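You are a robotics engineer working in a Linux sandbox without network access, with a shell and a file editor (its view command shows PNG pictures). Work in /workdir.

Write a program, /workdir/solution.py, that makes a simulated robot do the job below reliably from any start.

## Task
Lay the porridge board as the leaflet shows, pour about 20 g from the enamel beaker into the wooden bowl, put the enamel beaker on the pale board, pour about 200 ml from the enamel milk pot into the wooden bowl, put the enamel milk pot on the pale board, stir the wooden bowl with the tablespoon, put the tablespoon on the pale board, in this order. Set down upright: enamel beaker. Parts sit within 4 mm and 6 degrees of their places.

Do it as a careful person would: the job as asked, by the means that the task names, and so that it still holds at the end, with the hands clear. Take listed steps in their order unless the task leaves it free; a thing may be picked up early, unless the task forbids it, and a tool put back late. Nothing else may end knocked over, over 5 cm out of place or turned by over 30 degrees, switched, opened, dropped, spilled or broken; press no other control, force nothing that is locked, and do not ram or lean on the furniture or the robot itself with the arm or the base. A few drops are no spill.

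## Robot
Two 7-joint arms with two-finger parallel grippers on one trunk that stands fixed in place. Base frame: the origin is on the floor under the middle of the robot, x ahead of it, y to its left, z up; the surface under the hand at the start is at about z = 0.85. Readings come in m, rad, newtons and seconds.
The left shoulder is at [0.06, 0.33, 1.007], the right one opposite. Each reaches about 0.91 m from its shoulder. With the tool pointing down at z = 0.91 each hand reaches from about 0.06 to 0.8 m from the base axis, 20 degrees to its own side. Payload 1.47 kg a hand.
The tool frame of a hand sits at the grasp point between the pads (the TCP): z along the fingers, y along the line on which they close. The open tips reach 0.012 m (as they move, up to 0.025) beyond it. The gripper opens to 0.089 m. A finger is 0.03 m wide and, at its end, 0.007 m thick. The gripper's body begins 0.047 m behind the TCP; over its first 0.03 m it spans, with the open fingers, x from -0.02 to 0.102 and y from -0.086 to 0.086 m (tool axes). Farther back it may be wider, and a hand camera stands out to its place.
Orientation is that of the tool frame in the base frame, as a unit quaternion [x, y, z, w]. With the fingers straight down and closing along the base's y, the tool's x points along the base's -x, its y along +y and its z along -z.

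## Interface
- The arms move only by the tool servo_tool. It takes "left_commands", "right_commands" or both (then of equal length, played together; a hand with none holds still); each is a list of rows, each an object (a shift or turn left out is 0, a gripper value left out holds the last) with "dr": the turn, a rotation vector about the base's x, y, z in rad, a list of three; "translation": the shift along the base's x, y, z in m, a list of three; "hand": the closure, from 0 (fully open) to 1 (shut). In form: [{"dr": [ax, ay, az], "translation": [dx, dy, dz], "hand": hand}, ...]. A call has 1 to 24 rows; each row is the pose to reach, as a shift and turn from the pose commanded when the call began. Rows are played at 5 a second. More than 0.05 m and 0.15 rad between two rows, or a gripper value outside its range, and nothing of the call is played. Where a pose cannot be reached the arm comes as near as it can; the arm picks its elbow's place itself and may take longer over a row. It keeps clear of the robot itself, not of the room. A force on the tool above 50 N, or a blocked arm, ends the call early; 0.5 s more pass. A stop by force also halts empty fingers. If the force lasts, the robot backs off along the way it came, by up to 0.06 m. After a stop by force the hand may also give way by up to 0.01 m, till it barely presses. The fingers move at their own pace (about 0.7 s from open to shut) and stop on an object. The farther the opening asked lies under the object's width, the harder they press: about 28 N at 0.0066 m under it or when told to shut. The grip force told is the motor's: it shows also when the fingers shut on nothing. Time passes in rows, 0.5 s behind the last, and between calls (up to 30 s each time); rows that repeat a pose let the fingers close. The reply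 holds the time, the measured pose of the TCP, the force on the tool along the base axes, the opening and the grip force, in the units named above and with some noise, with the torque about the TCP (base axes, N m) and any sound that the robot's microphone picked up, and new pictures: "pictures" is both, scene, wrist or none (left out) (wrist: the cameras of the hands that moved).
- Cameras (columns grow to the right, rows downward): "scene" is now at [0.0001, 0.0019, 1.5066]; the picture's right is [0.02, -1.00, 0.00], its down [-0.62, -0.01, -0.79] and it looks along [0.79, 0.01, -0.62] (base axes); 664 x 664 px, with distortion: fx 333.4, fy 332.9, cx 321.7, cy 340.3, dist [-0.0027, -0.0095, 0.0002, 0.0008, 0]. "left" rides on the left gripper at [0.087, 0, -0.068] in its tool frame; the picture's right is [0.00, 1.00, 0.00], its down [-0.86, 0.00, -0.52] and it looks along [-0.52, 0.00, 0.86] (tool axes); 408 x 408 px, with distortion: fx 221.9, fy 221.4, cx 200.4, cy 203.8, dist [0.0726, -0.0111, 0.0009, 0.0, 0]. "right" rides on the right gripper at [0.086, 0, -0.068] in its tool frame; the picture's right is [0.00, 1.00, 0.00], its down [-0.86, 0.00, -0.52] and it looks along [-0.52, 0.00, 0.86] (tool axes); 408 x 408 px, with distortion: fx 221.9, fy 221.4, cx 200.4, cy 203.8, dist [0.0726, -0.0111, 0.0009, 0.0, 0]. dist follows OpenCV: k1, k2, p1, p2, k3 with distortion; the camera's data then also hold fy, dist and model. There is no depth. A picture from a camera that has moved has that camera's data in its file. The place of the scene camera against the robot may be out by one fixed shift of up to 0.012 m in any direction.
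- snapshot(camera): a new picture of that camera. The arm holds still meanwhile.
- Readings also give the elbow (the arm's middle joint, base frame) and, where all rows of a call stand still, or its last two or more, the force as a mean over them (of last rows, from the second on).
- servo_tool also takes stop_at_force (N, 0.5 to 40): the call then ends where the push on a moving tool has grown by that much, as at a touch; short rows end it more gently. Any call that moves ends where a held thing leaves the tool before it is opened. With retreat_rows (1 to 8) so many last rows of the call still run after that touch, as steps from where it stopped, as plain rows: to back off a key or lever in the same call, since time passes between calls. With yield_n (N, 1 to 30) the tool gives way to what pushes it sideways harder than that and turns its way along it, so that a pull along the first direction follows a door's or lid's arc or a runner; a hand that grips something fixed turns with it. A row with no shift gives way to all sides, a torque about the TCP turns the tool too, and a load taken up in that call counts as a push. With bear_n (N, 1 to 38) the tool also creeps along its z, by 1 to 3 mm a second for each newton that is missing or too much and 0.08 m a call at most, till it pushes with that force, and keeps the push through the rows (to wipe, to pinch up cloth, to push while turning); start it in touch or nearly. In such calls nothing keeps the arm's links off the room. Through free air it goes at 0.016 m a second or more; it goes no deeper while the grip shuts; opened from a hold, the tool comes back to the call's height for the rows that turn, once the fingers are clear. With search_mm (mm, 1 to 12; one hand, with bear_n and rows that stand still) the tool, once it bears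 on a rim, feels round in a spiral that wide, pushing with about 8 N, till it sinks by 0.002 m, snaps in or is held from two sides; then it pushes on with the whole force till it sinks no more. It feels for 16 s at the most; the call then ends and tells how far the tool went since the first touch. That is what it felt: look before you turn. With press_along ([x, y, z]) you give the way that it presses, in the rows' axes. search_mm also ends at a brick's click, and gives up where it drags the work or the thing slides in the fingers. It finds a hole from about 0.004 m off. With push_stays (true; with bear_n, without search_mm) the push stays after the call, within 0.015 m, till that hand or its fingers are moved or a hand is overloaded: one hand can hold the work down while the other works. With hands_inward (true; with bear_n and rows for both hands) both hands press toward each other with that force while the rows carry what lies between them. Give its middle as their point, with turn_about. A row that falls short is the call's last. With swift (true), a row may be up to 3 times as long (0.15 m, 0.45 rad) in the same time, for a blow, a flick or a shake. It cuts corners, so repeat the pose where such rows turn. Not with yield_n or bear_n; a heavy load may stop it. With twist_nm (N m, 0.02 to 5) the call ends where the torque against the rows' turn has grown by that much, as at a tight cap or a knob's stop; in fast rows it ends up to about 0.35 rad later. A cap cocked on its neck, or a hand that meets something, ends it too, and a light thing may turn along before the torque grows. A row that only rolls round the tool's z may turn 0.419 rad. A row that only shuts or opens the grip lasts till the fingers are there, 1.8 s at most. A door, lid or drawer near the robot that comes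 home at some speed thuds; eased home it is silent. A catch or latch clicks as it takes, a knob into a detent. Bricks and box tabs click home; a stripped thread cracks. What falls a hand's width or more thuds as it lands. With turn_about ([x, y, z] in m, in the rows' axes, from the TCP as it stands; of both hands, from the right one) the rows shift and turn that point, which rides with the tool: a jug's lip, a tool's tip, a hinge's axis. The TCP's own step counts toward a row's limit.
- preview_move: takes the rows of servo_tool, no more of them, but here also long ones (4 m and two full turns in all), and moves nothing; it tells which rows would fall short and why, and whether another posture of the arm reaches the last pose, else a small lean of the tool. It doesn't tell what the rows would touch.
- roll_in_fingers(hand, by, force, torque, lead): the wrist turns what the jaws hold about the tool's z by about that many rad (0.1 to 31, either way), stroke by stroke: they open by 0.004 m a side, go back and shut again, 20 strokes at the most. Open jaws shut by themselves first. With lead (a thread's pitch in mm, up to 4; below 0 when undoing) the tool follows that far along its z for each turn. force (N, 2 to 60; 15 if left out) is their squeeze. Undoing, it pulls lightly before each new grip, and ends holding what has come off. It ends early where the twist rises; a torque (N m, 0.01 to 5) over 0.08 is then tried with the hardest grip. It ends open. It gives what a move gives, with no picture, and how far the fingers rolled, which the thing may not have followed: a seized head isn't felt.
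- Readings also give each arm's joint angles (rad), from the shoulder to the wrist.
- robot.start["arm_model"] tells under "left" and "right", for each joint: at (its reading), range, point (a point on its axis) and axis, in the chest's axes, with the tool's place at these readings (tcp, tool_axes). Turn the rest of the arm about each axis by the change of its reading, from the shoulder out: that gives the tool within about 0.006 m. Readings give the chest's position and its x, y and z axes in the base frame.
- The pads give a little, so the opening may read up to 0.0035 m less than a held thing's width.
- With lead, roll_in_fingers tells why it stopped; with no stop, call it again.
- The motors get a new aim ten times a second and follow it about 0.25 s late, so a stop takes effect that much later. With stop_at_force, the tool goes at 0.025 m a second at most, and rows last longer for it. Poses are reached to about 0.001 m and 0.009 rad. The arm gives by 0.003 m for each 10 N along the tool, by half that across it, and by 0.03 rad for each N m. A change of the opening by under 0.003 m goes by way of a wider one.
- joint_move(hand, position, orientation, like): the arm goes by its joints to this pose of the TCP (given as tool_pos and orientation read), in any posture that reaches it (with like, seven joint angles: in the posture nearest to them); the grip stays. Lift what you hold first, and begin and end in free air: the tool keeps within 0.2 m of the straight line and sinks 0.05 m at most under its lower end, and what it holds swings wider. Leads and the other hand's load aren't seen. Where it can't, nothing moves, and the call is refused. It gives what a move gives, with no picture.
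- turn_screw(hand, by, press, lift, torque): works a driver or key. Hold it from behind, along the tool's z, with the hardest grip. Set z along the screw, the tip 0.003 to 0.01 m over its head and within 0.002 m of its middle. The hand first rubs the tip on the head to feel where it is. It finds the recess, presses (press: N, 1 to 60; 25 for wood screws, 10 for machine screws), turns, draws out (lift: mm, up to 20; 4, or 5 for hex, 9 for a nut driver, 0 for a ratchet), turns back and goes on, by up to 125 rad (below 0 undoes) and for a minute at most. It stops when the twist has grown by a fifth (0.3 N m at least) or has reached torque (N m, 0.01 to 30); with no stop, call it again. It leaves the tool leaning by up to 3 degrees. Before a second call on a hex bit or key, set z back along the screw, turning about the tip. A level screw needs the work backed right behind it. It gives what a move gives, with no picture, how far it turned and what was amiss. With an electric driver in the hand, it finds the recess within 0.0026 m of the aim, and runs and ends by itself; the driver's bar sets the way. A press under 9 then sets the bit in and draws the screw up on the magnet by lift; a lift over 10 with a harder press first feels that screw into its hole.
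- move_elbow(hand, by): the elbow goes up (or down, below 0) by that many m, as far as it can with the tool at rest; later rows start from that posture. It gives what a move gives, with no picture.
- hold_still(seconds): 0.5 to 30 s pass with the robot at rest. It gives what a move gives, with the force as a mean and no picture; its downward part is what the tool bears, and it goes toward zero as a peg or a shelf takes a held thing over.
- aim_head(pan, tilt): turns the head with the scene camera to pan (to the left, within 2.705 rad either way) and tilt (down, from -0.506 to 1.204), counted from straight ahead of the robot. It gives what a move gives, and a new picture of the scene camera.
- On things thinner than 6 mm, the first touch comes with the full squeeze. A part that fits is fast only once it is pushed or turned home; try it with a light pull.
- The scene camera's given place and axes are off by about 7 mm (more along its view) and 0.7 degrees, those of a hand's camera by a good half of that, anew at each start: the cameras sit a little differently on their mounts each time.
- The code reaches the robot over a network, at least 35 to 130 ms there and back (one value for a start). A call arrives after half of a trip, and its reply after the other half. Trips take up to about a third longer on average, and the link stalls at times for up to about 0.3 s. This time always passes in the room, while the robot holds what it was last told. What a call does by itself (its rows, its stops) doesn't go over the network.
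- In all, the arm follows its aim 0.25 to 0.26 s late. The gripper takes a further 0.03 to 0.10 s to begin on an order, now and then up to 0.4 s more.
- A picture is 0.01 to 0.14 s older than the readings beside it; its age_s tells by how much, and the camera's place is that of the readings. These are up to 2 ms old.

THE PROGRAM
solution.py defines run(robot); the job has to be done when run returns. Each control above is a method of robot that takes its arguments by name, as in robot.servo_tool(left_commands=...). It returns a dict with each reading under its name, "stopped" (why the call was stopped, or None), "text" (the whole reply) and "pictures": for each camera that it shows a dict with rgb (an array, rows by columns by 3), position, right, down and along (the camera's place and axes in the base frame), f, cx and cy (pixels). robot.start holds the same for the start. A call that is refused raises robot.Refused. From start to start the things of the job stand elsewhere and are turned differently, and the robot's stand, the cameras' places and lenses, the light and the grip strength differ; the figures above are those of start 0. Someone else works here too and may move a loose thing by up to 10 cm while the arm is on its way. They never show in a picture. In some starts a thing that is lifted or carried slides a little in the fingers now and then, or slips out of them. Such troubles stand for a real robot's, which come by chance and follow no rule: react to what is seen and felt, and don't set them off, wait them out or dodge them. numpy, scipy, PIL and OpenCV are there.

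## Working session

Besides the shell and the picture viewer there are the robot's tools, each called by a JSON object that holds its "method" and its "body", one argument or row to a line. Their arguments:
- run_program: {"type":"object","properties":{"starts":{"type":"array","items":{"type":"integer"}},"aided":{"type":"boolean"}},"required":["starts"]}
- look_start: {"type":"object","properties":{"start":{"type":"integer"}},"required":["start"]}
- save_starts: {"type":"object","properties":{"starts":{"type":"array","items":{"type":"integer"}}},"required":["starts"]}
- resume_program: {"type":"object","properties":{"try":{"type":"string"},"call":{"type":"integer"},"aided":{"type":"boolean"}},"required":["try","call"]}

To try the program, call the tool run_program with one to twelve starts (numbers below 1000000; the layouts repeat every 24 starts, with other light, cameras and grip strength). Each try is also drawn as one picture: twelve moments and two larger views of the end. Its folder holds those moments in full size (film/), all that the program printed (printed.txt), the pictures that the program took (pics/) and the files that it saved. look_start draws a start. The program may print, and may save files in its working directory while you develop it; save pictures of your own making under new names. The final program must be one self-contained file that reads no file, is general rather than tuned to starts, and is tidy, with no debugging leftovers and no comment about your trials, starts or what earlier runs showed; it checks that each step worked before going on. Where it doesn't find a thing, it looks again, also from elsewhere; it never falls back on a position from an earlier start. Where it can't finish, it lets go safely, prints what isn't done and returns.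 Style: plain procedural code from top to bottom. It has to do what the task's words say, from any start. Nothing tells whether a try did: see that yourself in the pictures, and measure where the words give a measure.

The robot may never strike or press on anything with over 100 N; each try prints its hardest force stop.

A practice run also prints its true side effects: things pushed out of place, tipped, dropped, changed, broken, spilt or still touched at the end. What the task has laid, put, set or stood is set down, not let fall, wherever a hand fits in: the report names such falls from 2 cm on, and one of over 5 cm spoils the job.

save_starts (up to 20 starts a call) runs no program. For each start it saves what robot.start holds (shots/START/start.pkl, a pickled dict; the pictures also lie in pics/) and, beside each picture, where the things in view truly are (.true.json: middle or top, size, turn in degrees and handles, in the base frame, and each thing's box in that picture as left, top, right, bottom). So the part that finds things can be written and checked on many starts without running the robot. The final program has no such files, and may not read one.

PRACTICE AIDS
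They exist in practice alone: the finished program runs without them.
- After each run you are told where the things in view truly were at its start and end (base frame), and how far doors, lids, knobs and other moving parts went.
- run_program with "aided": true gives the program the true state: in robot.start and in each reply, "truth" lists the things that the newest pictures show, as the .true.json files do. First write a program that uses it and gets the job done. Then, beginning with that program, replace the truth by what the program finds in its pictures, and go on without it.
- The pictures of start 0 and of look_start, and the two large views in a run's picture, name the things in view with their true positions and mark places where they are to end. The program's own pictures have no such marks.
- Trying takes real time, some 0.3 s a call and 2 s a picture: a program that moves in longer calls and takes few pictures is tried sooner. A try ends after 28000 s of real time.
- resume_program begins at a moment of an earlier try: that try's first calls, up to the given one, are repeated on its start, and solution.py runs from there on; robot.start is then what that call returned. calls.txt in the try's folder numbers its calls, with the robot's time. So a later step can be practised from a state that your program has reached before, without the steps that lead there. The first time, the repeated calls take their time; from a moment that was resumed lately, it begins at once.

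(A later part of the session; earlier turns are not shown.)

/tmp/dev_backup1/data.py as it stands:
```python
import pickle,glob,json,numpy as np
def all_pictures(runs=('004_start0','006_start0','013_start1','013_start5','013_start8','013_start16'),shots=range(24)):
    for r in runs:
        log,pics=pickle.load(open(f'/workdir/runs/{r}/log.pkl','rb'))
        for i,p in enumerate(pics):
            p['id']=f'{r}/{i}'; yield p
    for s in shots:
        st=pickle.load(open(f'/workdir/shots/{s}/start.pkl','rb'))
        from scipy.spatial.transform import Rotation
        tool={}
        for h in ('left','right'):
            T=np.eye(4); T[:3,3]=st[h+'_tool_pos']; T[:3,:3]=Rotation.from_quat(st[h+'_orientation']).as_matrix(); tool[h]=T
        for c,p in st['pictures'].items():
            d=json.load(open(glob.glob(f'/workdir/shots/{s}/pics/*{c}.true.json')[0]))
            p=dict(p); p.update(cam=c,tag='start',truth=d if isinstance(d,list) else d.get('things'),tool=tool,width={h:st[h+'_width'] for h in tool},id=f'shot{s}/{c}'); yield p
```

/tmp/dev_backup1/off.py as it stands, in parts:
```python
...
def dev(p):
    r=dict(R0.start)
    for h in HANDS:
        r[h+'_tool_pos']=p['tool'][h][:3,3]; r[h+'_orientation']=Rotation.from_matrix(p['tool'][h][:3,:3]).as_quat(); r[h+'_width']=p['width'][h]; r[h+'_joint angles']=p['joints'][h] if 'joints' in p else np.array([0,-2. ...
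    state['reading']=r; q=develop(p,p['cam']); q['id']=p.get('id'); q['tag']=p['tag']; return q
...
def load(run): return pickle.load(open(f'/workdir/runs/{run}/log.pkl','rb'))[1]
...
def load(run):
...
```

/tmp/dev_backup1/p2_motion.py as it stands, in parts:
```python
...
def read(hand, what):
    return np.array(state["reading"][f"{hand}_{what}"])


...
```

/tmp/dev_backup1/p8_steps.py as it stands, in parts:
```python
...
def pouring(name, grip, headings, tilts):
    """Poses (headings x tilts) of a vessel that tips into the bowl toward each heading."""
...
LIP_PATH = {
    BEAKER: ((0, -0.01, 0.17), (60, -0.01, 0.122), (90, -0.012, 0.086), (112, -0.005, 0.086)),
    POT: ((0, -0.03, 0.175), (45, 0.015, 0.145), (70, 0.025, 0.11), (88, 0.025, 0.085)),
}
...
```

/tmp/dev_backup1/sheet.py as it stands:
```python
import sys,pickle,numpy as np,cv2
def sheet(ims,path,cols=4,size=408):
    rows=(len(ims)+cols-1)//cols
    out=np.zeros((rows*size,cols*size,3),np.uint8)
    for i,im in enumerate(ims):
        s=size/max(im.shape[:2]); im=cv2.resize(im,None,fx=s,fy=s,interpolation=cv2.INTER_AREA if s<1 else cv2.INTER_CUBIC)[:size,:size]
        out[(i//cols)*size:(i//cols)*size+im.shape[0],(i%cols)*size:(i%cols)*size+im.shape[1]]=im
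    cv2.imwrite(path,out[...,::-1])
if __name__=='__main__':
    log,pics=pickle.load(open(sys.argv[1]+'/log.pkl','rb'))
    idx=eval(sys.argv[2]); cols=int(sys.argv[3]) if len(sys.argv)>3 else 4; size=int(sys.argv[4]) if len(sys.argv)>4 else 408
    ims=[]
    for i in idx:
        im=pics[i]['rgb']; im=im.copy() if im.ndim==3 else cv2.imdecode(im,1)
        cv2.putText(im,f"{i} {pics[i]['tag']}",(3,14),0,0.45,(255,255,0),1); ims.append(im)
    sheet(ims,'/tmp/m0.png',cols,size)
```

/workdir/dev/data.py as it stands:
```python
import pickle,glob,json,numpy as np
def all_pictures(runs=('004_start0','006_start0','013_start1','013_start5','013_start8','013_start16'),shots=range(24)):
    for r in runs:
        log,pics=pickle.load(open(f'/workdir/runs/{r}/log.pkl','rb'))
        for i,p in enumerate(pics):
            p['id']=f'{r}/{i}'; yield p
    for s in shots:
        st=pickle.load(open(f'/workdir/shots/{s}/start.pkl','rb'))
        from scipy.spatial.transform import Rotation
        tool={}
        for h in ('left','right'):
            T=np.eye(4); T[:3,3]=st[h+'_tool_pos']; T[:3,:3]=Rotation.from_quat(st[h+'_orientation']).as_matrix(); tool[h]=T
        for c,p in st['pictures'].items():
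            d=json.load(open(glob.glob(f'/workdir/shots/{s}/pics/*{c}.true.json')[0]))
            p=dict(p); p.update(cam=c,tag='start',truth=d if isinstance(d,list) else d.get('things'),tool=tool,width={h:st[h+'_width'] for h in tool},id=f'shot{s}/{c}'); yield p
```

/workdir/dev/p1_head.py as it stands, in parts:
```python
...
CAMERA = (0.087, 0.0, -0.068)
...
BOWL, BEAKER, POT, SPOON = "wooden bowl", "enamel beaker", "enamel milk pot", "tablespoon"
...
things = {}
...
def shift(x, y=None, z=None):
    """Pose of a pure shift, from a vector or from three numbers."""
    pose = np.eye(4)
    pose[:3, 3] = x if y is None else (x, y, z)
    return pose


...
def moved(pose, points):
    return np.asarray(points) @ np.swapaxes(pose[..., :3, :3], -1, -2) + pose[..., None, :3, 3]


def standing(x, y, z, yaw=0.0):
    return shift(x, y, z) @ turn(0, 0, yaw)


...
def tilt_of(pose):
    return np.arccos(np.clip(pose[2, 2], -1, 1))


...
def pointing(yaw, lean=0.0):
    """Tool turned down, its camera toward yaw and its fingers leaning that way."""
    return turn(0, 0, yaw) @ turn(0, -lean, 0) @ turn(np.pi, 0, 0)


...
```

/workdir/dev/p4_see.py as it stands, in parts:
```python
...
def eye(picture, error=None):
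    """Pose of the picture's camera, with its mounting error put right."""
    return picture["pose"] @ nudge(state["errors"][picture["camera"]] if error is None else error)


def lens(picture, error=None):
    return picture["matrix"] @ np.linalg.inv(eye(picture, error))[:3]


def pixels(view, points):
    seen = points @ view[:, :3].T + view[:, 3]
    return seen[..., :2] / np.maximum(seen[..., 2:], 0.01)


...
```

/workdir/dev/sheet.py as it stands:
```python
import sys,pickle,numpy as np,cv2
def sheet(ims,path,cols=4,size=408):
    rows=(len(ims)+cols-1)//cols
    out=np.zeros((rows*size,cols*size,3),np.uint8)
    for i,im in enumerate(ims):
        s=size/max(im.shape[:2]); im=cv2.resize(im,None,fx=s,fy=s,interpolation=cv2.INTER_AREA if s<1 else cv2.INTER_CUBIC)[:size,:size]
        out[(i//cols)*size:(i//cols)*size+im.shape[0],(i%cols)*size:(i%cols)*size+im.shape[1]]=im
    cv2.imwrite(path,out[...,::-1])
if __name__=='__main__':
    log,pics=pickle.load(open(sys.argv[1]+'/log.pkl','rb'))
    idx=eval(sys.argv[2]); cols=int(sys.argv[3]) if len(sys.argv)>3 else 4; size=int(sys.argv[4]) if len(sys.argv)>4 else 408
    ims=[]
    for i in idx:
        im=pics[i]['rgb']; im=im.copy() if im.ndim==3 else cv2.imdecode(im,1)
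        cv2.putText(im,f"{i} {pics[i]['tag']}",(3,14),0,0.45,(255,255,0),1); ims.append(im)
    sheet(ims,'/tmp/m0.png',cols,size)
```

```bash
cd /workdir; for r in 007 008 009 010 011 012; do echo "### $r"; head -c 2500 runs/${r}_start0/printed.txt; echo; done
```

```text
### 007
[151|213] chose left enamel beaker cost 2.34 room 0.015 arm 0.078 margin 0.72 jerk 0.20 reach 0.546 of 23
grasp [ 0.6962 -0.0681  0.9155] [ 0.2962 -0.8138 -0.5   ] [ 0.171  -0.4698  0.866 ] 4.1887902047863905
settle [0.  0.2 0.3] [ 2.1251 -0.8347 -0.8   ]
settle [0.  0.2 0.3] [ 2.1251 -0.8347 -0.8   ]
settle [0.1 0.2 0.3] [ 2.2251 -0.8347 -0.8   ]
[168|238] closed 0.0544 27.6
Traceback (most recent call last):
  File "solution.py", line 415, in run
    try: go()
         ~~^^
  File "solution.py", line 493, in go
    pour(BEAKER,0.085,(70,80,88,94,100,105,110,115,120,125,130),(0,45,90,130))
    ~~~~^^^^^^^^^^^^^^^^^^^^^^^^^^^^^^^^^^^^^^^^^^^^^^^^^^^^^^^^^^^^^^^^^^^^^^
  File "solution.py", line 471, in pour
    r=take('left',name,tails,width)
  File "solution.py", line 454, in take
    move(hand,w[2:3],step=0.02); print(see_truth(hand,name+' lifted').get(name))
                                       ~~~~~~~~~^^^^^^^^^^^^^^^^^^^^^
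  File "solution.py", line 407, in see_truth
    return {t["name"]: (t.get("centre"), t["yaw"], t.get("tilt")) for t in p["truth"]}
                                         ~^^^^^^^
KeyError: 'yaw'

### 008
[151|8] chose left enamel beaker cost 2.34 room 0.015 arm 0.078 margin 0.72 jerk 0.20 reach 0.546 of 23
grasp [ 0.6962 -0.0681  0.9155] [ 0.2962 -0.8138 -0.5   ] [ 0.171  -0.4698  0.866 ] 4.1887902047863905
settle [0.1 0.  0.7] [ 2.5251 -1.0347 -1.    ]
settle [0.1 0.  0.7] [ 2.5251 -1.0347 -1.    ]
settle [0.1 0.  0.7] [ 2.5251 -1.0347 -1.    ]
[167|25] closed 0.0547 28.1
([0.698, -0.074, 0.911], -10.0, 0)
[202|79] full 101.93679918450562 [-0.01  0.01 -0.02] 0.0534
[215|126] 70 99.9 0.0534 None ([0.552, 0.152, 0.988], -42.0, 71)
[225|145] 80 109.1 0.0534 None ([0.55, 0.147, 0.99], -36.0, 81)
[234|160] 88 106.0 0.0534 None ([0.547, 0.144, 0.993], -31.0, 89)
[242|181] 94 106.0 0.0534 None ([0.545, 0.139, 0.993], -27.0, 95)
[250|194] 100 117.2 0.0534 None ([0.543, 0.137, 0.995], -23.0, 101)
[259|212] 105 108.1 0.0534 None ([0.541, 0.133, 0.999], -20.0, 106)
[267|224] 110 116.2 0.0534 None ([0.539, 0.129, 1.005], -17.0, 111)
[276|252] 115 81.5 0.0534 None ([0.537, 0.126, 1.01], -14.0, 116)
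[284|264] 120 87.7 0.0534 None ([0.534, 0.121, 1.015], -12.0, 121)
[292|279] 125 80.5 0.0534 None ([0.533, 0.117, 1.019], -9.0, 126)
[301|292] 130 78.5 0.0534 None ([0.529, 0.113, 1.023], -7.0, 131)
[340|345] after 73.39449541284404
[340|349] chose left enamel beaker cost 0.23 room 0.028 arm 0.120 margin 0.89 jerk 0.07 reach 0.571 of 7
[346|357] move ended left stopped in row 8 (left hand): the force on the tool changed by as much as was asked; the commanded pose now lies on the row's line, as far along as the tool got 0.005470783628120851 [-0.04   0.742  0.068  1.391  1.147  1.133 -1.99 ]
[346|357] down [-0.0005 -0.0004 -0.005 ] [0.2 0.  0.2]
([0.732, 0.137, 0.904], -23.0, 0)
[354|371] chose left enamel milk pot cost 2.49 room 0.016 arm 0.161 margin 0.85 jerk 0.22 reach 0.609 of 34
grasp [ 0.4675 -0.2409  0.9415] [ 0.0179 -0.3416 -0.9397] [ 0.0492 -0.9384  0.342 ] 0.6981317007977318
settle [0.2 0.2 0.9] [ 1.0579 -0.3886  1.307 ]
settle [0.2 0.1 0.9] [ 1.0579 -0.4886  1.307 ]
settle [0.1 0.1 0.9] [ 0.9579 -0.4886  1.307 ]
[369|390] closed 0.0097 28.1
([0.51, -0.221, 0.915], 97.0, 6)
[404|461] full 491.3353720693171 [-0.16  0.16  0.  ] 0.0087
[411|520] 35 488.3 0.0087 None ([0.42, 0.039, 0.988], 136.0, 39)
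[418|578] 44 491.3 0.0084 None ([0.421, 0.039, 0.98], 137.0, 49)
[423|627] 48 497.5 0.0084 None ([0.422, 0.04, 0.981], 137.0, 53)
[428|794] 52 493.4 0.0084 None ([0.424, 0.041, 0.983], 137.0, 57)
[433|999] 56 477.1 0.0084 None ([0.427, 0.044, 0.986], 136.0, 60)
[438|1229] 
### 009
[264|180] full 108.39279646619099
[289|289] 4 3 99.9
[306|325] 6 3 105.0
[324|356] 8 3 105.0
[342|381] 8 3 103.0
[360|405] 10 3 103.0
[378|430] 10 3 105.0
[396|464] 10 3 110.1
[414|502] 12 3 111.1
[432|544] 12 3 106.0
[450|585] 12 3 99.9
[468|618] 14 3 96.8
[485|644] 14 3 107.0
[580|787] empty 81.20965001698949

### 010
[172|22] no way left None 13 7
Traceback (most recent call last):
  File "solution.py", line 415, in run
    try: go()
         ~~^^
  File "solution.py", line 426, in go
    k,c=choose(h,ways,np.zeros(len(ways)),0.054); phi=phis[k]; print('phi',np.degrees(phi))
    ^^^
TypeError: cannot unpack non-iterable NoneType object

### 011
[417|343] full 106.52395514780838
[507|591] move ended left None 0.05038906740210961 [ 1.159  1.201  0.503  0.391 -0.74   2.281 -0.421]
[508|593] move ended left None 0.12304745062418115 [ 1.159  1.199  0.503  0.393 -0.74   2.279 -0.419]
[753|952] empty 96.83995922528032
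[761|993] move ended left None 0.12114654600115957 [-0.709  0.806 -0.353  0.346  1.065  2.505 -1.974]

### 012
[185|103] a0 12 3 6815
[187|112] a1 16 3 6692
[188|122] a2 16 3 6734
[189|132] a3 16 3 6476
[191|142] a4 16 3 6572
[192|151] a5 16 3 6504
[193|159] a6 16 3 6685
[195|169] a7 16 3 6610
[196|176] a8 16 3 6912
[197|185] a9 16 3 6632
[198|194] a10 16 3 6512
[200|205] a11 16 3 6390
[201|219] a12 16 3 6514
[202|227] a13 16 3 6459
[204|236] a14 16 3 6524
[205|243] a15 16 3 6477
[206|252] a16 16 3 6353
[208|262] a17 16 3 6414
[209|272] a18 16 3 6612
[210|281] a19 16 3 6590
[212|290] a20 16 3 6410
[213|300] a21 16 3 6036
[214|306] a22 16 3 6324
[215|313] a23 16 3 6275
[217|320] a24 16 3 5968
[222|336] b0 16 2 6176
[226|353] b1 16 2 5976
[230|369] b2 16 2 6093
[234|385] b3 16 2 6374
[239|402] b4 16 2 6050
[243|418] b5 16 2 5214
[246|431] b6 16 2 5065
[251|448] b7 16 2 5369
[255|461] b8 16 2 5775
[259|474] b9 16 2 5230
[263|487] b10 16 2 5026
[267|501] b11 16 2 5091
[271|514] b12 16 2 4476
[275|528] b13 16 2 4641
[280|544] move ended left None 0.021978720775054444 [ 1.798  0.522 -0.476  1.682 -0.298  1.946 -0.545]
[288|569] move ended left None 0.15637326274965624 [ 2.204 -1.002 -1.286  0.379 -0.635  2.505 -1.602]
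```

```bash
cd /tmp; ls -lt *.py | head -30; grep -l "009" *.py
```

```text
-rw-r--r-- 1 agent agent  862 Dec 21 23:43 k1.py
-rw-r--r-- 1 agent agent 1704 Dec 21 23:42 g1.py
-rw-r--r-- 1 agent agent 1685 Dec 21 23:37 j1.py
-rw-r--r-- 1 agent agent  856 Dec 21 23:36 s2.py
-rw-r--r-- 1 agent agent 1043 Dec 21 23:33 s1.py
-rw-r--r-- 1 agent agent  590 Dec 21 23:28 ih6.py
-rw-r--r-- 1 agent agent 2351 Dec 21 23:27 ih5.py
-rw-r--r-- 1 agent agent 1891 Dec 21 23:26 ih4.py
-rw-r--r-- 1 agent agent  906 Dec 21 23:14 ih3.py
-rw-r--r-- 1 agent agent  971 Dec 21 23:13 ih2.py
-rw-r--r-- 1 agent agent 1572 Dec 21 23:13 ih.py
-rw-r--r-- 1 agent agent 1758 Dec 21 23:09 h2.py
-rw-r--r-- 1 agent agent 2698 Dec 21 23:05 h1.py
-rw-r--r-- 1 agent agent  721 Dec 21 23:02 v3.py
-rw-r--r-- 1 agent agent  804 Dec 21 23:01 v2.py
-rw-r--r-- 1 agent agent  580 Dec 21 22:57 v1.py
-rw-r--r-- 1 agent agent  637 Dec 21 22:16 t17.py
-rw-r--r-- 1 agent agent  151 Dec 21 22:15 t16.py
-rw-r--r-- 1 agent agent  640 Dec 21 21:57 t15.py
-rw-r--r-- 1 agent agent 1678 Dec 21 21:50 t14.py
-rw-r--r-- 1 agent agent 1085 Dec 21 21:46 t13.py
-rw-r--r-- 1 agent agent 1308 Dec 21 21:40 t9.py
-rw-r--r-- 1 agent agent  954 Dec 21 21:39 t12.py
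-rw-r--r-- 1 agent agent 1476 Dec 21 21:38 t11.py
-rw-r--r-- 1 agent agent  750 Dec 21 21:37 t10.py
-rw-r--r-- 1 agent agent  752 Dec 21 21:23 t8.py
-rw-r--r-- 1 agent agent  787 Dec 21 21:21 t7.py
-rw-r--r-- 1 agent agent 2250 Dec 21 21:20 t6.py
-rw-r--r-- 1 agent agent  706 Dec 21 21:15 t5.py
-rw-r--r-- 1 agent agent  591 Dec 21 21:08 t4.py
g1.py
ih.py
ih3.py
ih4.py
t11.py
t3.py
v2.py
```

```bash
cd /tmp; cat ih4.py; echo ------; cat ih3.py; ls -lt *.py | tail -n +30 | head -30; grep -l "009_start" /tmp/*.py /workdir/dev/*.py
```

```text
__name__='x'; exec(open('/tmp/ih.py').read())
import time
def strength(name,pose,picture,mask):
    view=lens(picture)@pose
    traces = [(*outline(view, shape, 4, 80), 0) for shape in SHAPES[name]] + seams(view, name, 48)
    points, normals = (np.concatenate([trace[k] for trace in traces]) for k in (0, 1))
    changes = np.concatenate([np.full(len(trace[0]), trace[2]) for trace in traces])
    spots=pixels(view,points); logs=picture['logs']
    line=np.float32(spots[:,None]+normals[:,None]*np.array([-2.5,2.5])[:,None])
    v=cv2.remap(logs,line[...,0],line[...,1],cv2.INTER_LINEAR); rise=v[:,1]-v[:,0]
    tl=np.float32(spots[:,None]+(normals[:,::-1]*(1,-1))[:,None]*np.array([-2.5,2.5])[:,None])
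    v=cv2.remap(logs,tl[...,0],tl[...,1],cv2.INTER_LINEAR); along=np.linalg.norm(v[:,1]-v[:,0],axis=1)
    s=np.maximum(np.linalg.norm(rise,axis=1)*(rise.sum(1)*changes>=0)-along,0); free=mask.ravel()[gather(mask,spots)]>0
    return (np.tanh(s/0.5)*free).sum()/(free.sum()+15)
A=np.arange(-30,31,2); D=(0,0.003,0.006,0.009)
for run,i,p,n,first,t in sorted(cases(('014_start0','014_start1','014_start23','014_start5')),key=lambda c:c[3]):
    if len(sys.argv)>1 and n!=eval(sys.argv[1]): continue
    q=recall(p); T=p['tool'][p['hand']]; g=sagged(n,first) if n==POT else first; q['logs']=np.log(np.maximum(q['rgb'],0)+8)
    mask=open_view(q,n,T@g); down=-T[2,:3]*(1,0,1); out=''
    piv=shift(0,0,0.008 if n!=SPOON else 0.02)
    for f in (lambda X:likeness(n,X,q,mask)[0][0],lambda X:strength(n,X,q,mask)):
        S=np.array([[f(T@shift(d*down)@piv@turn(0,np.radians(a),0)@np.linalg.inv(piv)@g) for d in D] for a in A])
        k=np.unravel_index(S.argmax(),S.shape); near=S[np.abs(A)<=2,:2].max(); far=S[np.abs(A)>=8].max()
        out+=' | best %3d %.3f  %.2f near %.2f far %.2f'%(A[k[0]],D[k[1]],S.max(),near,far)
    print('*' if err(n,T@g,t)[0]>5 else ' ',run[4:],i,n[:12],out)
------
__name__='x'; exec(open('/tmp/ih.py').read())
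import time
R={}
for run,i,p,n,first,t in sorted(cases(eval(sys.argv[1])),key=lambda c:c[3]):
    if len(sys.argv)>2 and n!=eval(sys.argv[2]): continue
    q=recall(p); T=p['tool'][p['hand']]; g=sagged(n,first) if n==POT else first
    if err(n,T@g,t)[0]>5: tag='*'
    else: tag=' '
    out=[]; down=-T[2,:3]*(1,0,1); t0=time.time()
    for drop,ang in ((0,0),(0.004,0),(0.009,0),(0,10),(0.006,-12),(0,20)):
        g0=turn(0,-np.radians(ang),0)@shift(-drop*down)@g
        r=held_fit(n,T,g0,q); e=err(n,T@r,t)[0]; a=np.degrees(np.linalg.norm(turn_between(r,g)))
        out.append('%s%4.1f/%2.0f'%('=' if r is g0 else ' ',e,a))
        if tag==' ': R.setdefault((n,drop,ang),[]).append((e,a))
    print(tag,run[4:],i,n[:12],' '.join(out),'%.1fs'%((time.time()-t0)/6))
for k,v in R.items(): print(k,np.round(np.percentile(v,[50,90,100],axis=0).T,1).tolist())
-rw-r--r-- 1 agent agent  591 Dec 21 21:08 t4.py
-rw-r--r-- 1 agent agent  463 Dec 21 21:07 t2.py
-rw-r--r-- 1 agent agent  364 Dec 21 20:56 t3.py
-rw-r--r-- 1 agent agent 1101 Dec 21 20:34 t1.py
-rw-r--r-- 1 agent agent  422 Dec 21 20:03 a.py
```

```bash
cd /workdir; cat > /tmp/f1.py <<'E'
exec(open('/workdir/dev/off.py').read())
P=load('009_start0')
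print([ (p['tag'],p['cam']) for p in P])
ims=[cv2.resize(p['rgb'],None,fx=1,fy=1) for p in P[1:14:1]][:12]
cv2.imwrite('/tmp/m0.png',np.vstack([np.hstack(ims[i:i+4]) for i in (0,4,8)])[...,::-1])
E
python3 /tmp/f1.py
```

```text
[('full', 'left'), ('102', 'left'), ('0 amp 4', 'left'), ('1 amp 6', 'left'), ('2 amp 8', 'left'), ('3 amp 8', 'left'), ('4 amp 10', 'left'), ('5 amp 10', 'left'), ('6 amp 10', 'left'), ('7 amp 12', 'left'), ('8 amp 12', 'left'), ('9 amp 12', 'left'), ('10 amp 14', 'left'), ('11 amp 14', 'left'), ('empty', 'left')]
```

View /tmp/m0.png

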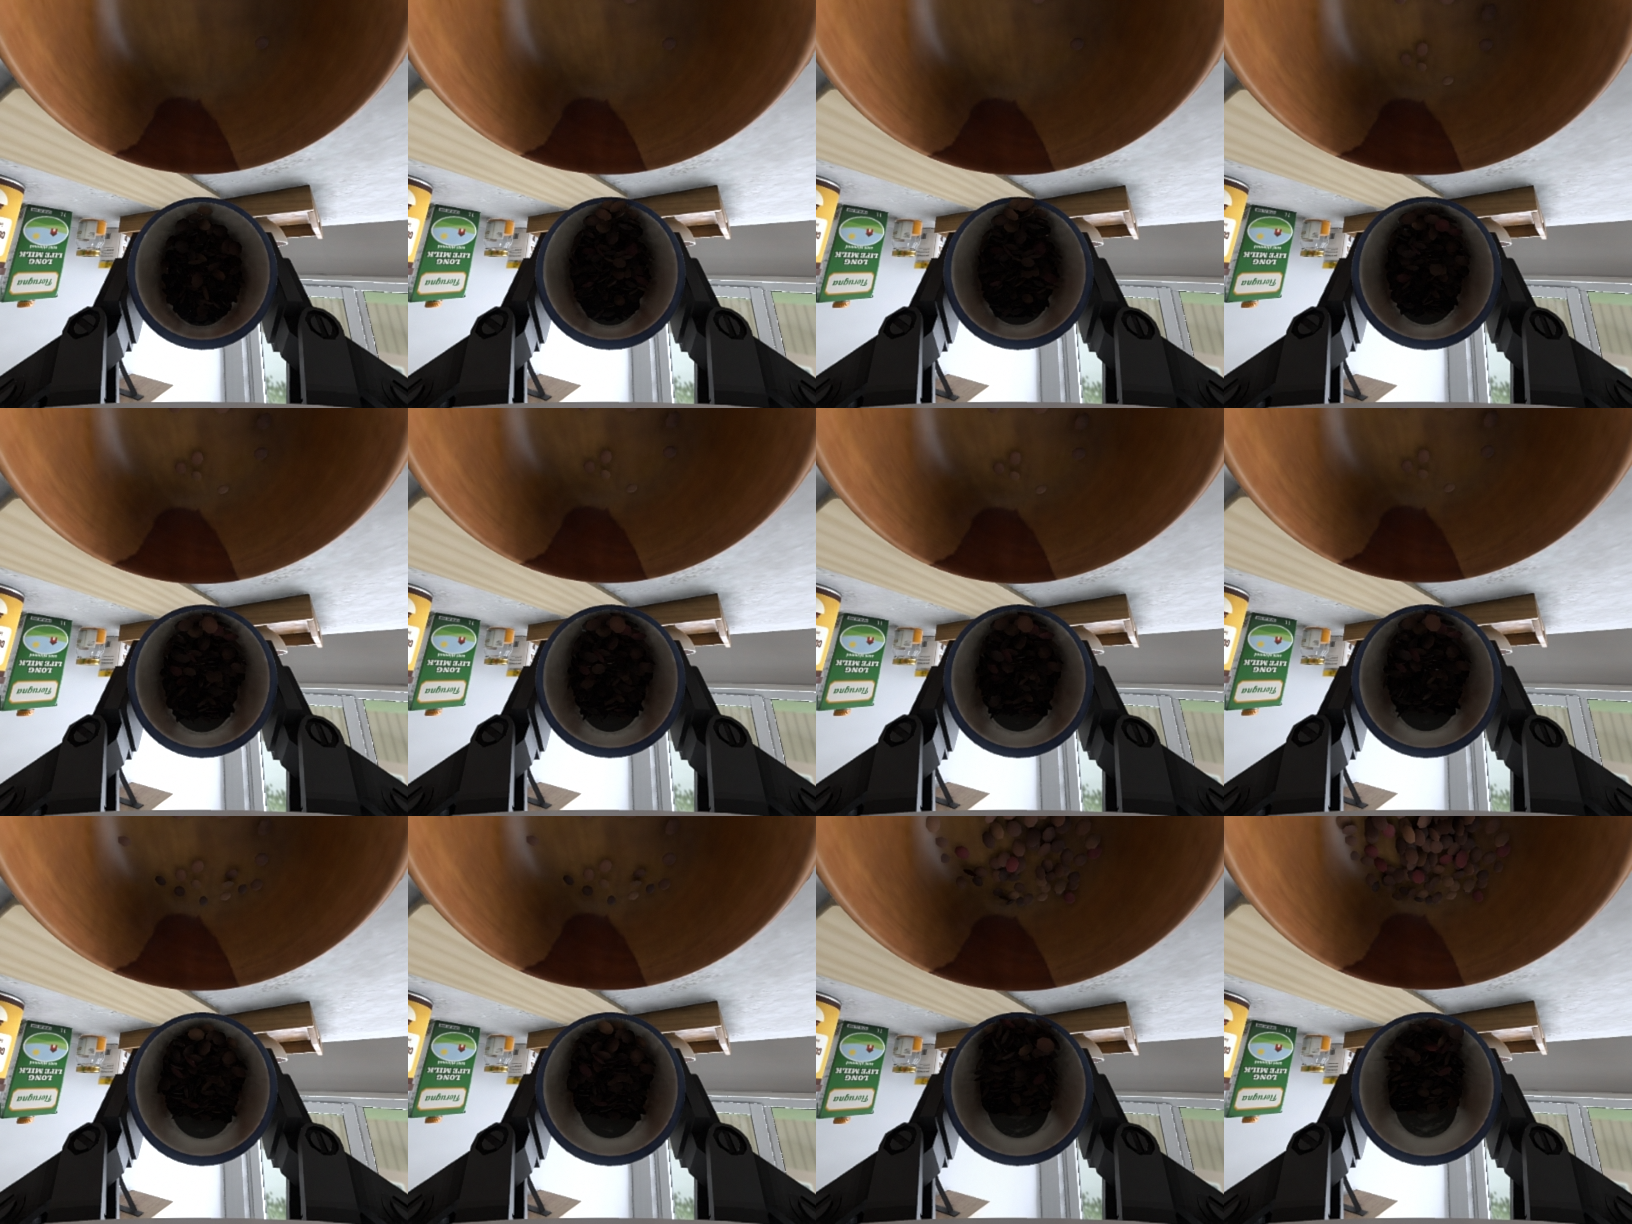

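```bash
cd /workdir; cat > /tmp/f1.py <<'E'
exec(open('/workdir/dev/off.py').read())
ims=[]
for run in ('014_start1','014_start23'):
    P=load(run)
    for i,p in enumerate(P):
        if p['held'] in (BEAKER,POT,SPOON) and 'check_hold' in p['tag'] and tilt_of(p['tool'][p['hand']]@p['grip'])>0.8: print(run,i,p['tag']); ims.append(p['rgb'])
cv2.imwrite('/tmp/m1.png',np.vstack([np.hstack(ims[i:i+3]) for i in (0,3)])[...,::-1])
E
python3 /tmp/f1.py
```

```text
014_start1 66 198 check_hold
014_start1 84 253 check_hold
014_start1 105 319 check_hold
014_start23 54 163 check_hold
014_start23 69 213 check_hold
014_start23 85 267 check_hold
```

View /tmp/m1.png

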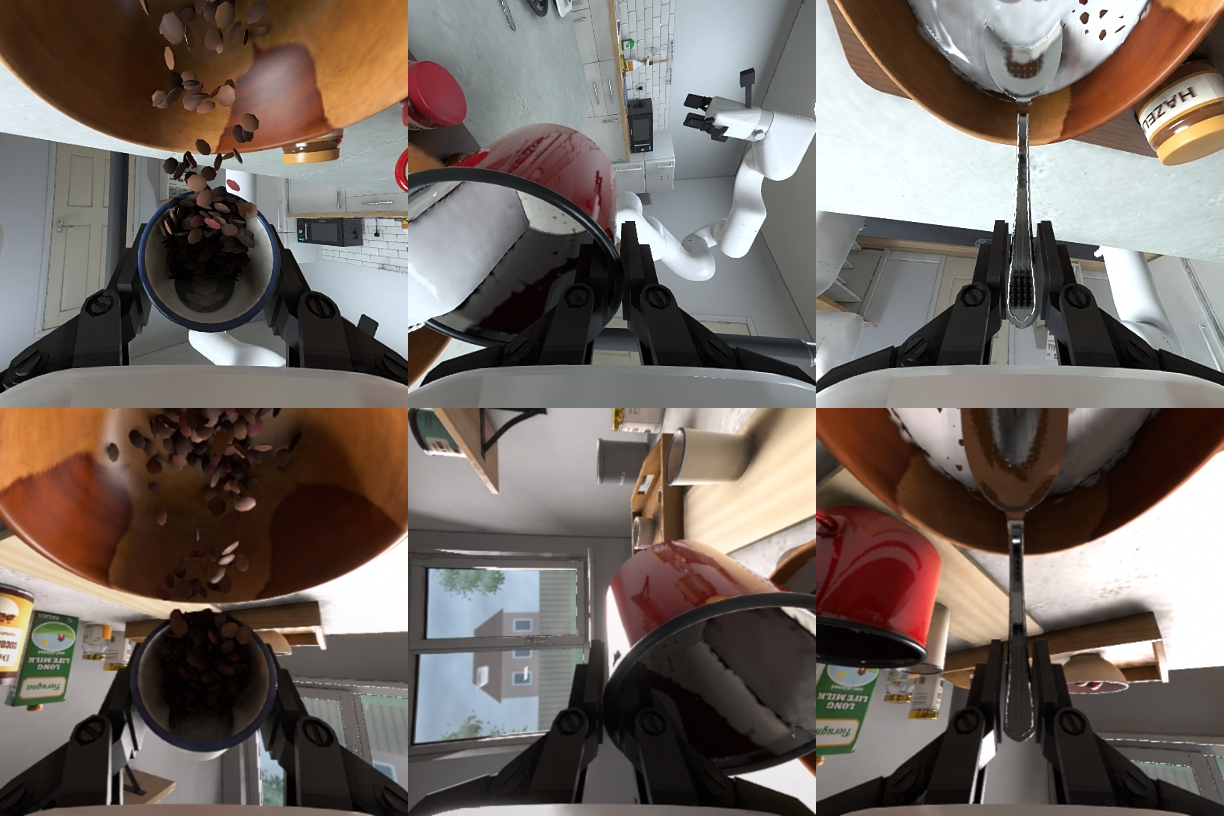

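```bash
cd /workdir; cat > /tmp/f2.py <<'E'
exec(open('/workdir/dev/off.py').read())
def floor_pattern(picture):
    grid = np.dstack([*np.mgrid[-50:51, -50:51] / 1000, np.full((101, 101), 0.012)])
    spots = np.float32(pixels(lens(picture) @ things[BOWL], grid))
    logs = np.log(np.maximum(cv2.remap(picture["rgb"], spots[..., 0], spots[..., 1], cv2.INTER_LINEAR, borderMode=cv2.BORDER_REPLICATE), 0) + 8)
    shown = cv2.remap(picture["inside"], spots[..., 0], spots[..., 1], cv2.INTER_NEAREST) > 0
    return cv2.GaussianBlur(logs, (0, 0), 0.7) - cv2.GaussianBlur(logs, (0, 0), 5), shown & (np.hypot(grid[..., 0], grid[..., 1]) < 0.047)
P=load('009_start0'); things[BOWL]=standing(0.522,0.1,0.857)
last=None; rows=[]
for p in P[1:]:
    q=dev(p); pat,sh=floor_pattern(q)
    if last is not None:
        d=np.linalg.norm(pat-last[0],axis=2)/np.sqrt(3); m=sh&last[1]
        print(p['tag'],m.sum(),np.round(np.percentile(d[m],[10,25,50,90,99]),3),[int(((d>t)&m).sum()) for t in (0.02,0.03,0.04,0.06,0.1)])
        rows.append(np.vstack([np.clip(128+400*pat,0,255)*sh[...,None],np.repeat(np.clip(d*2500,0,255)*m,3).reshape(101,101,3)]))
    last=pat,sh
im=np.hstack(rows[:7]); im2=np.hstack(rows[7:]+[rows[0]*0]*(14-len(rows)))
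cv2.imwrite('/tmp/m0.png',cv2.resize(np.vstack([im,im2]).astype(np.uint8),None,fx=2,fy=2)[...,::-1])
E
python3 /tmp/f2.py
```

```text
0 amp 4 4576 [0.004 0.007 0.011 0.033 0.065] [931, 526, 335, 77, 9]
1 amp 6 4617 [0.004 0.006 0.01  0.023 0.038] [644, 184, 29, 0, 0]
2 amp 8 4635 [0.006 0.009 0.015 0.044 0.168] [1556, 788, 533, 325, 182]
3 amp 8 4655 [0.005 0.008 0.012 0.032 0.062] [1212, 562, 242, 54, 0]
4 amp 10 4641 [0.005 0.008 0.012 0.035 0.067] [1201, 635, 374, 99, 5]
5 amp 10 4641 [0.006 0.009 0.014 0.047 0.098] [1553, 877, 583, 319, 33]
6 amp 10 4600 [0.006 0.009 0.015 0.064 0.141] [1637, 990, 705, 479, 245]
7 amp 12 4600 [0.007 0.012 0.021 0.072 0.254] [2445, 1573, 1061, 562, 314]
8 amp 12 4605 [0.005 0.007 0.01  0.026 0.054] [817, 285, 128, 34, 0]
9 amp 12 4605 [0.021 0.039 0.073 0.23  0.501] [4174, 3794, 3402, 2696, 1714]
10 amp 14 4567 [0.015 0.029 0.067 0.266 0.579] [3852, 3383, 2975, 2443, 1701]
11 amp 14 4567 [0.013 0.021 0.041 0.191 0.388] [3484, 2808, 2330, 1739, 1144]Traceback (most recent call last):
  File "/tmp/f2.py", line 14, in <module>
    print(p['tag'],m.sum(),np.round(np.percentile(d[m],[10,25,50,90,99]),3),[int(((d>t)&m).sum()) for t in (0.02,0.03,0.04,0.06,0.1)])
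                                    ~~~~~~~~~~~~~^^^^^^^^^^^^^^^^^^^^^^^
    return _quantile_unchecked(
        a, q, axis, out, overwrite_input, method, keepdims, weights)
    return _ureduce(a,
                    func=_quantile_ureduce_func,
    ...<5 lines>...
                    overwrite_input=overwrite_input,
                    method=method)
    r = func(a, **kwargs)
    result = _quantile(arr,
                       quantiles=q,
    ...<2 lines>...
                       out=out,
                       weights=wgt)
    slices_having_nans = np.isnan(arr[-1, ...])
                                  ~~~^^^^^^^^^
IndexError: index -1 is out of bounds for axis 0 with size 0
```

View /tmp/m0.png

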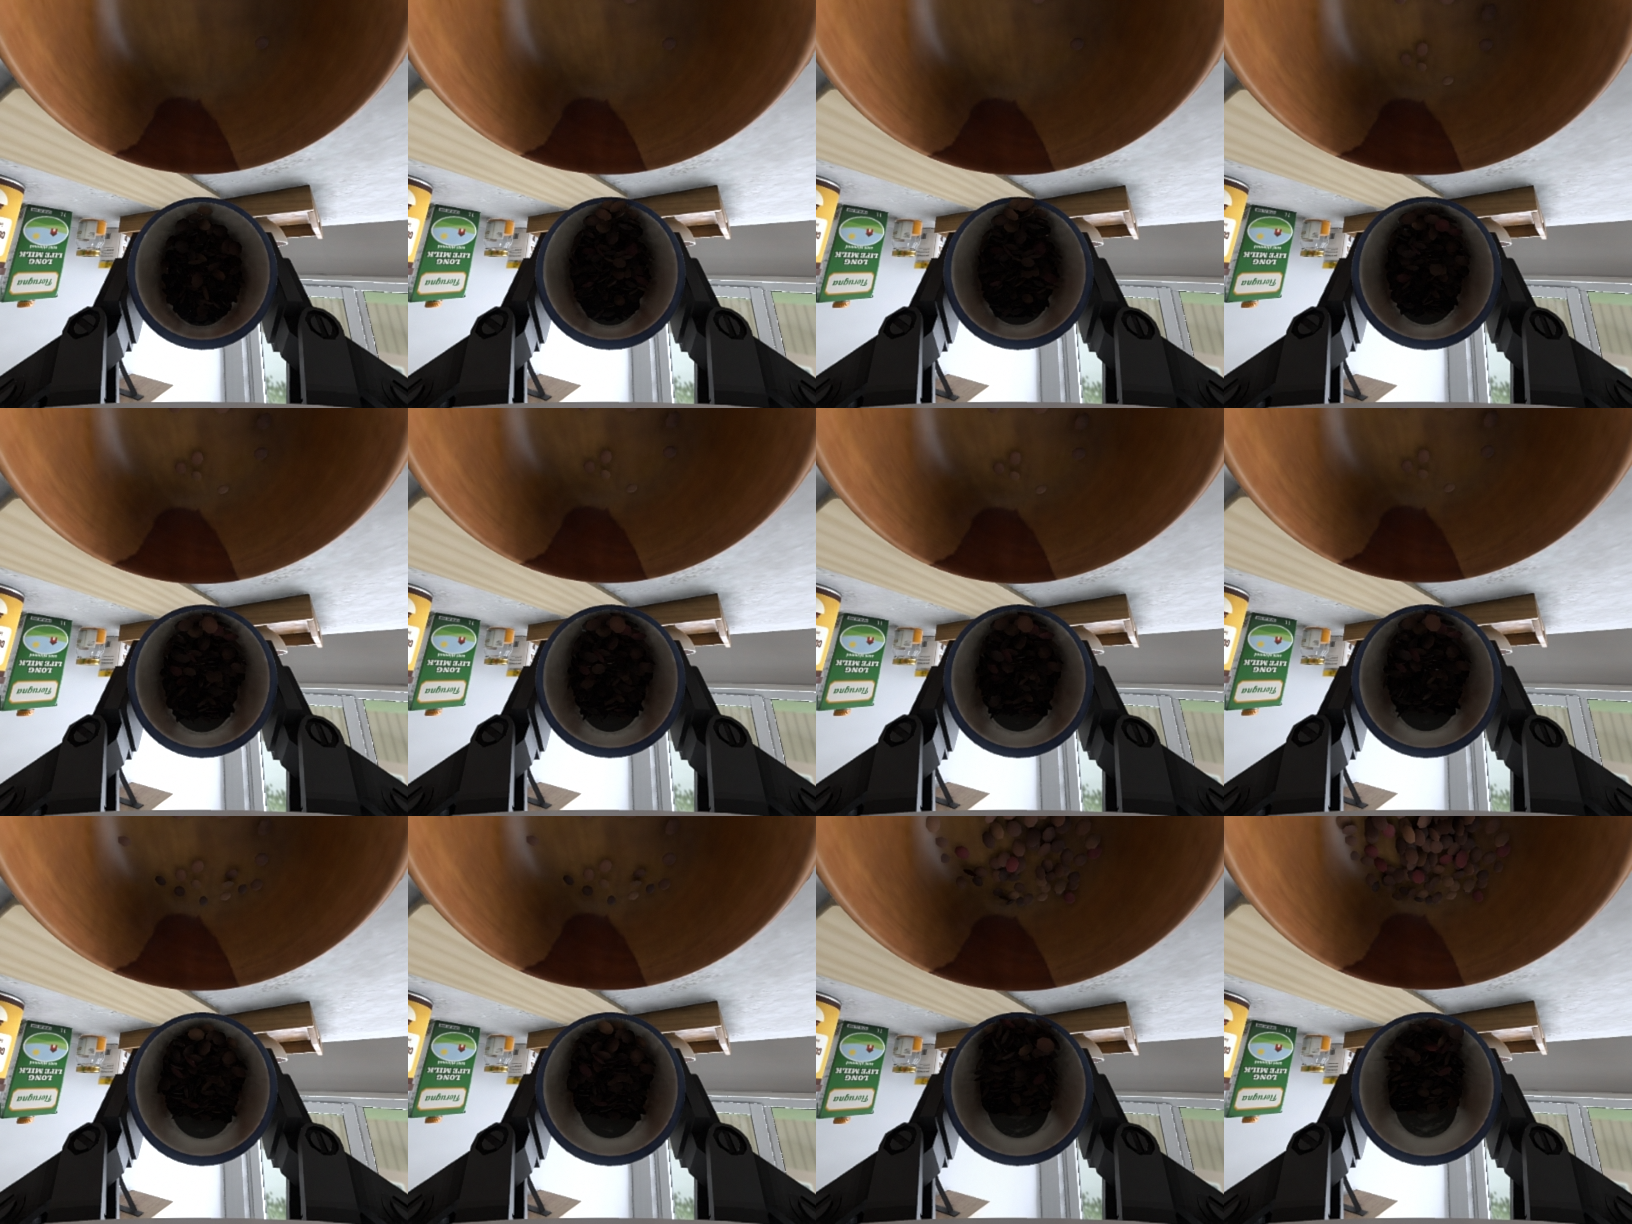

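```bash
cd /workdir; sed -i 's/for p in P\[1:\]:/for p in P[1:-1]:/; s/im=np.hstack(rows\[:7\]); im2=.*/im=np.hstack(rows[:6]); im2=np.hstack(rows[6:])/' /tmp/f2.py; python3 /tmp/f2.py >/dev/null
```

```text
(no output)
```

View /tmp/m0.png

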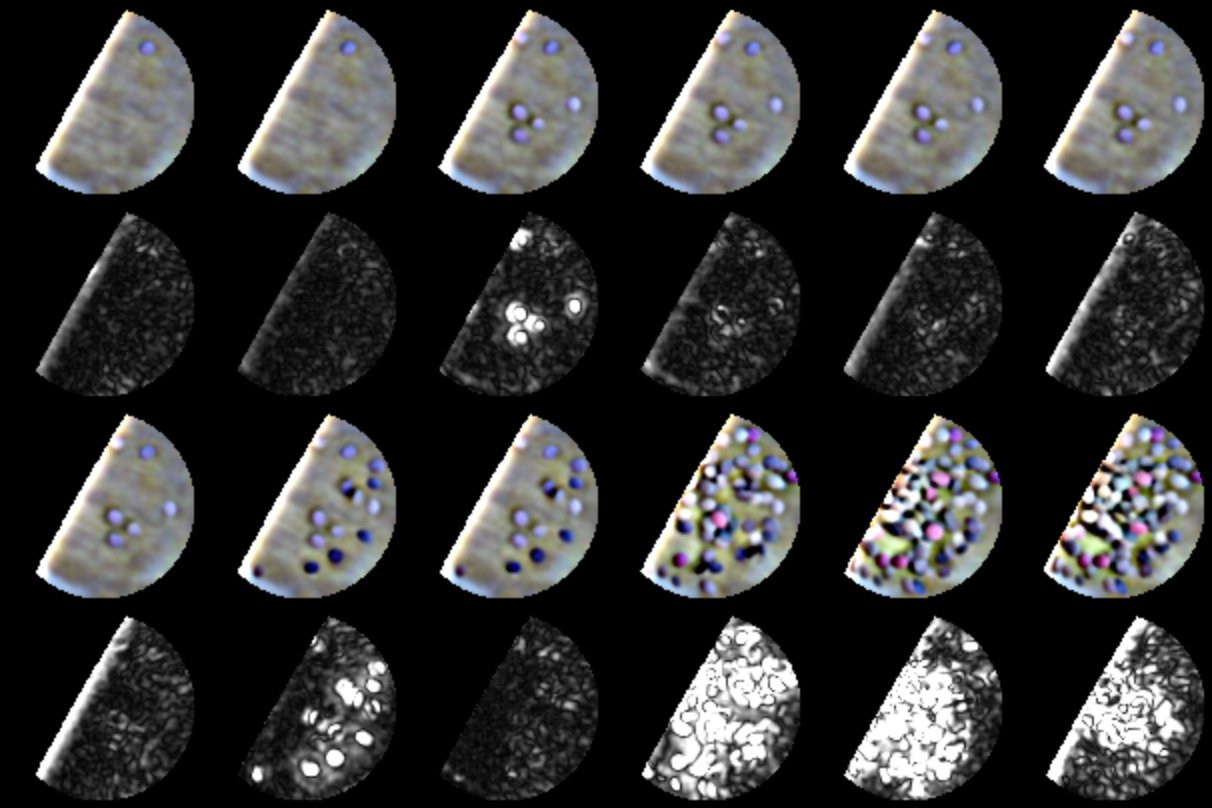

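```bash
cd /workdir; cat > /tmp/f3.py <<'E'
exec(open('/workdir/dev/off.py').read())
things[BOWL]=standing(0.5,0,0.857)
Rc=np.eye(4); Rc[:3,:3]=np.c_[(0,1,0),(-0.86,0,-0.52),(-0.52,0,0.86)]; Rc[:3,3]=CAMERA
K=np.array([[222,0,204],[0,222,204],[0,0,1]])
g=np.mgrid[-47:48,-47:48].reshape(2,-1).T/1000; g=g[np.hypot(*g.T)<0.042]; g=np.c_[g,np.full(len(g),0.012)]
for ahead in (0,0.012):
  LIP_PATH[BEAKER]=((0, -0.01, 0.17), (60, -0.01, 0.122), (90, ahead, 0.086), (112, ahead, 0.086))
  for lean in (45,58,68,75):
    grip=np.linalg.inv(shift(0, 0, 0.062) @ pointing(0, np.radians(lean)) @ shift(0, 0, -0.006)); out=[]
    for t in (98,102,106,110,114,118):
        X=pouring(BEAKER,grip,[0],[t])[0,0]; T=X@np.linalg.inv(grip); C=T@Rc
        uv=pixels(K@np.linalg.inv(C)[:3],moved(things[BOWL],g)); ok=(np.abs(uv-204)<199).all(1)
        lip=moved(X,[(0.0283,0,0.0845)])[0]-things[BOWL][:3,3]
        out.append('%d: %.2f (lip z %.3f cam %.3f %.3f)'%(t,ok.mean(),lip[2],C[0,3]-0.5,C[2,3]-0.857))
    print(ahead,lean,*out)
E
python3 /tmp/f3.py
```

```text
0 45 98: 0.60 (lip z 0.101 cam 0.093 0.107) 102: 0.40 (lip z 0.107 cam 0.093 0.107) 106: 0.19 (lip z 0.114 cam 0.093 0.107) 110: 0.01 (lip z 0.120 cam 0.092 0.107) 114: 0.00 (lip z 0.127 cam 0.091 0.107) 118: 0.00 (lip z 0.133 cam 0.090 0.107)
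0 58 98: 0.97 (lip z 0.086 cam 0.096 0.118) 102: 0.94 (lip z 0.086 cam 0.098 0.111) 106: 0.89 (lip z 0.089 cam 0.099 0.107) 110: 0.74 (lip z 0.096 cam 0.100 0.107) 114: 0.58 (lip z 0.103 cam 0.101 0.107) 118: 0.36 (lip z 0.110 cam 0.101 0.107)
0 68 98: 1.00 (lip z 0.086 cam 0.094 0.138) 102: 1.00 (lip z 0.086 cam 0.097 0.131) 106: 1.00 (lip z 0.086 cam 0.100 0.124) 110: 0.99 (lip z 0.086 cam 0.103 0.117) 114: 0.97 (lip z 0.086 cam 0.105 0.110) 118: 0.90 (lip z 0.091 cam 0.106 0.107)
0 75 98: 1.00 (lip z 0.086 cam 0.091 0.151) 102: 1.00 (lip z 0.086 cam 0.095 0.145) 106: 1.00 (lip z 0.086 cam 0.099 0.138) 110: 1.00 (lip z 0.086 cam 0.102 0.131) 114: 1.00 (lip z 0.086 cam 0.105 0.124) 118: 1.00 (lip z 0.086 cam 0.108 0.116)
0.012 45 98: 0.77 (lip z 0.101 cam 0.105 0.107) 102: 0.58 (lip z 0.107 cam 0.105 0.107) 106: 0.36 (lip z 0.114 cam 0.105 0.107) 110: 0.11 (lip z 0.120 cam 0.104 0.107) 114: 0.00 (lip z 0.127 cam 0.103 0.107) 118: 0.00 (lip z 0.133 cam 0.102 0.107)
0.012 58 98: 1.00 (lip z 0.086 cam 0.108 0.118) 102: 1.00 (lip z 0.086 cam 0.110 0.111) 106: 0.99 (lip z 0.089 cam 0.111 0.107) 110: 0.90 (lip z 0.096 cam 0.112 0.107) 114: 0.76 (lip z 0.103 cam 0.113 0.107) 118: 0.54 (lip z 0.110 cam 0.113 0.107)
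0.012 68 98: 1.00 (lip z 0.086 cam 0.106 0.138) 102: 1.00 (lip z 0.086 cam 0.109 0.131) 106: 1.00 (lip z 0.086 cam 0.112 0.124) 110: 1.00 (lip z 0.086 cam 0.115 0.117) 114: 1.00 (lip z 0.086 cam 0.117 0.110) 118: 1.00 (lip z 0.091 cam 0.118 0.107)
0.012 75 98: 1.00 (lip z 0.086 cam 0.103 0.151) 102: 1.00 (lip z 0.086 cam 0.107 0.145) 106: 1.00 (lip z 0.086 cam 0.111 0.138) 110: 1.00 (lip z 0.086 cam 0.114 0.131) 114: 1.00 (lip z 0.086 cam 0.117 0.124) 118: 1.00 (lip z 0.086 cam 0.120 0.116)
```

```bash
cd /workdir; cat > /tmp/f2.py <<'E'
exec(open('/workdir/dev/off.py').read())
def floor_pattern(picture):
    grid = np.dstack([*np.mgrid[-50:51, -50:51] / 1000, np.full((101, 101), 0.012)])
    spots = np.float32(pixels(lens(picture) @ things[BOWL], grid))
    shown = np.float32(cv2.remap(picture["inside"], spots, None, cv2.INTER_NEAREST))[..., None]
    logs = np.log(np.maximum(cv2.remap(picture["rgb"], spots, None, cv2.INTER_LINEAR), 0) + 8) * shown
    level = cv2.GaussianBlur(logs, (0, 0), 6) / (cv2.GaussianBlur(shown, (0, 0), 6)[..., None] + 1e-6)
    return logs - level, (shown[..., 0] > 0) & (np.linalg.norm(grid[..., :2], axis=2) < 0.047)
P=load('009_start0'); things[BOWL]=standing(0.522,0.1,0.857)
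last=None; rows=[]; k=np.ones((3,3),np.uint8)
for p in P[1:-1]:
    q=dev(p); pat,sh=floor_pattern(q)
    if last is not None:
        m=cv2.erode(np.uint8(sh&last[1]),k)>0
        d=np.maximum(pat-cv2.dilate(last[0],k),cv2.erode(last[0],k)-pat).max(2)
        print(p['tag'],m.sum(),np.round(np.percentile(d[m],[10,25,50,90,99]),3),[int((cv2.morphologyEx(np.uint8((d>t)&m),cv2.MORPH_OPEN,np.ones((2,2)))).sum()) for t in (0.02,0.03,0.04,0.06,0.1)])
        rows.append(np.vstack([np.clip(128+400*pat,0,255)*sh[...,None],np.repeat(np.clip(d*2500,0,255)*m,3).reshape(101,101,3)]))
    last=pat,sh
im=np.hstack(rows[:6]); im2=np.hstack(rows[6:])
cv2.imwrite('/tmp/m0.png',cv2.resize(np.vstack([im,im2]).astype(np.uint8),None,fx=2,fy=2)[...,::-1])
E
python3 /tmp/f2.py
```

```text
0 amp 4 4239 [-0.018 -0.01  -0.004  0.013  0.036] [70, 14, 6, 0, 0]
1 amp 6 4280 [-0.018 -0.011 -0.004  0.011  0.03 ] [16, 4, 0, 0, 0]
2 amp 8 4297 [-0.015 -0.007  0.002  0.045  0.255] [645, 464, 418, 314, 204]
3 amp 8 4316 [-0.026 -0.014 -0.005  0.011  0.033] [42, 8, 0, 0, 0]
4 amp 10 4303 [-0.027 -0.014 -0.005  0.013  0.034] [45, 8, 0, 0, 0]
5 amp 10 4303 [-0.024 -0.012 -0.003  0.017  0.047] [152, 53, 19, 0, 0]
6 amp 10 4263 [-0.025 -0.013 -0.004  0.016  0.042] [146, 43, 4, 0, 0]
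7 amp 12 4263 [-0.019 -0.006  0.009  0.066  0.361] [1287, 895, 634, 417, 316]
8 amp 12 4268 [-0.042 -0.021 -0.008  0.011  0.038] [53, 27, 7, 0, 0]
9 amp 12 4268 [-0.004  0.026  0.076  0.29   0.618] [3241, 2943, 2715, 2288, 1566]
10 amp 14 4231 [-0.072 -0.022  0.019  0.261  0.558] [1872, 1709, 1562, 1354, 1027]
11 amp 14 4231 [-0.126 -0.065 -0.018  0.073  0.338] [724, 555, 463, 349, 203]
```

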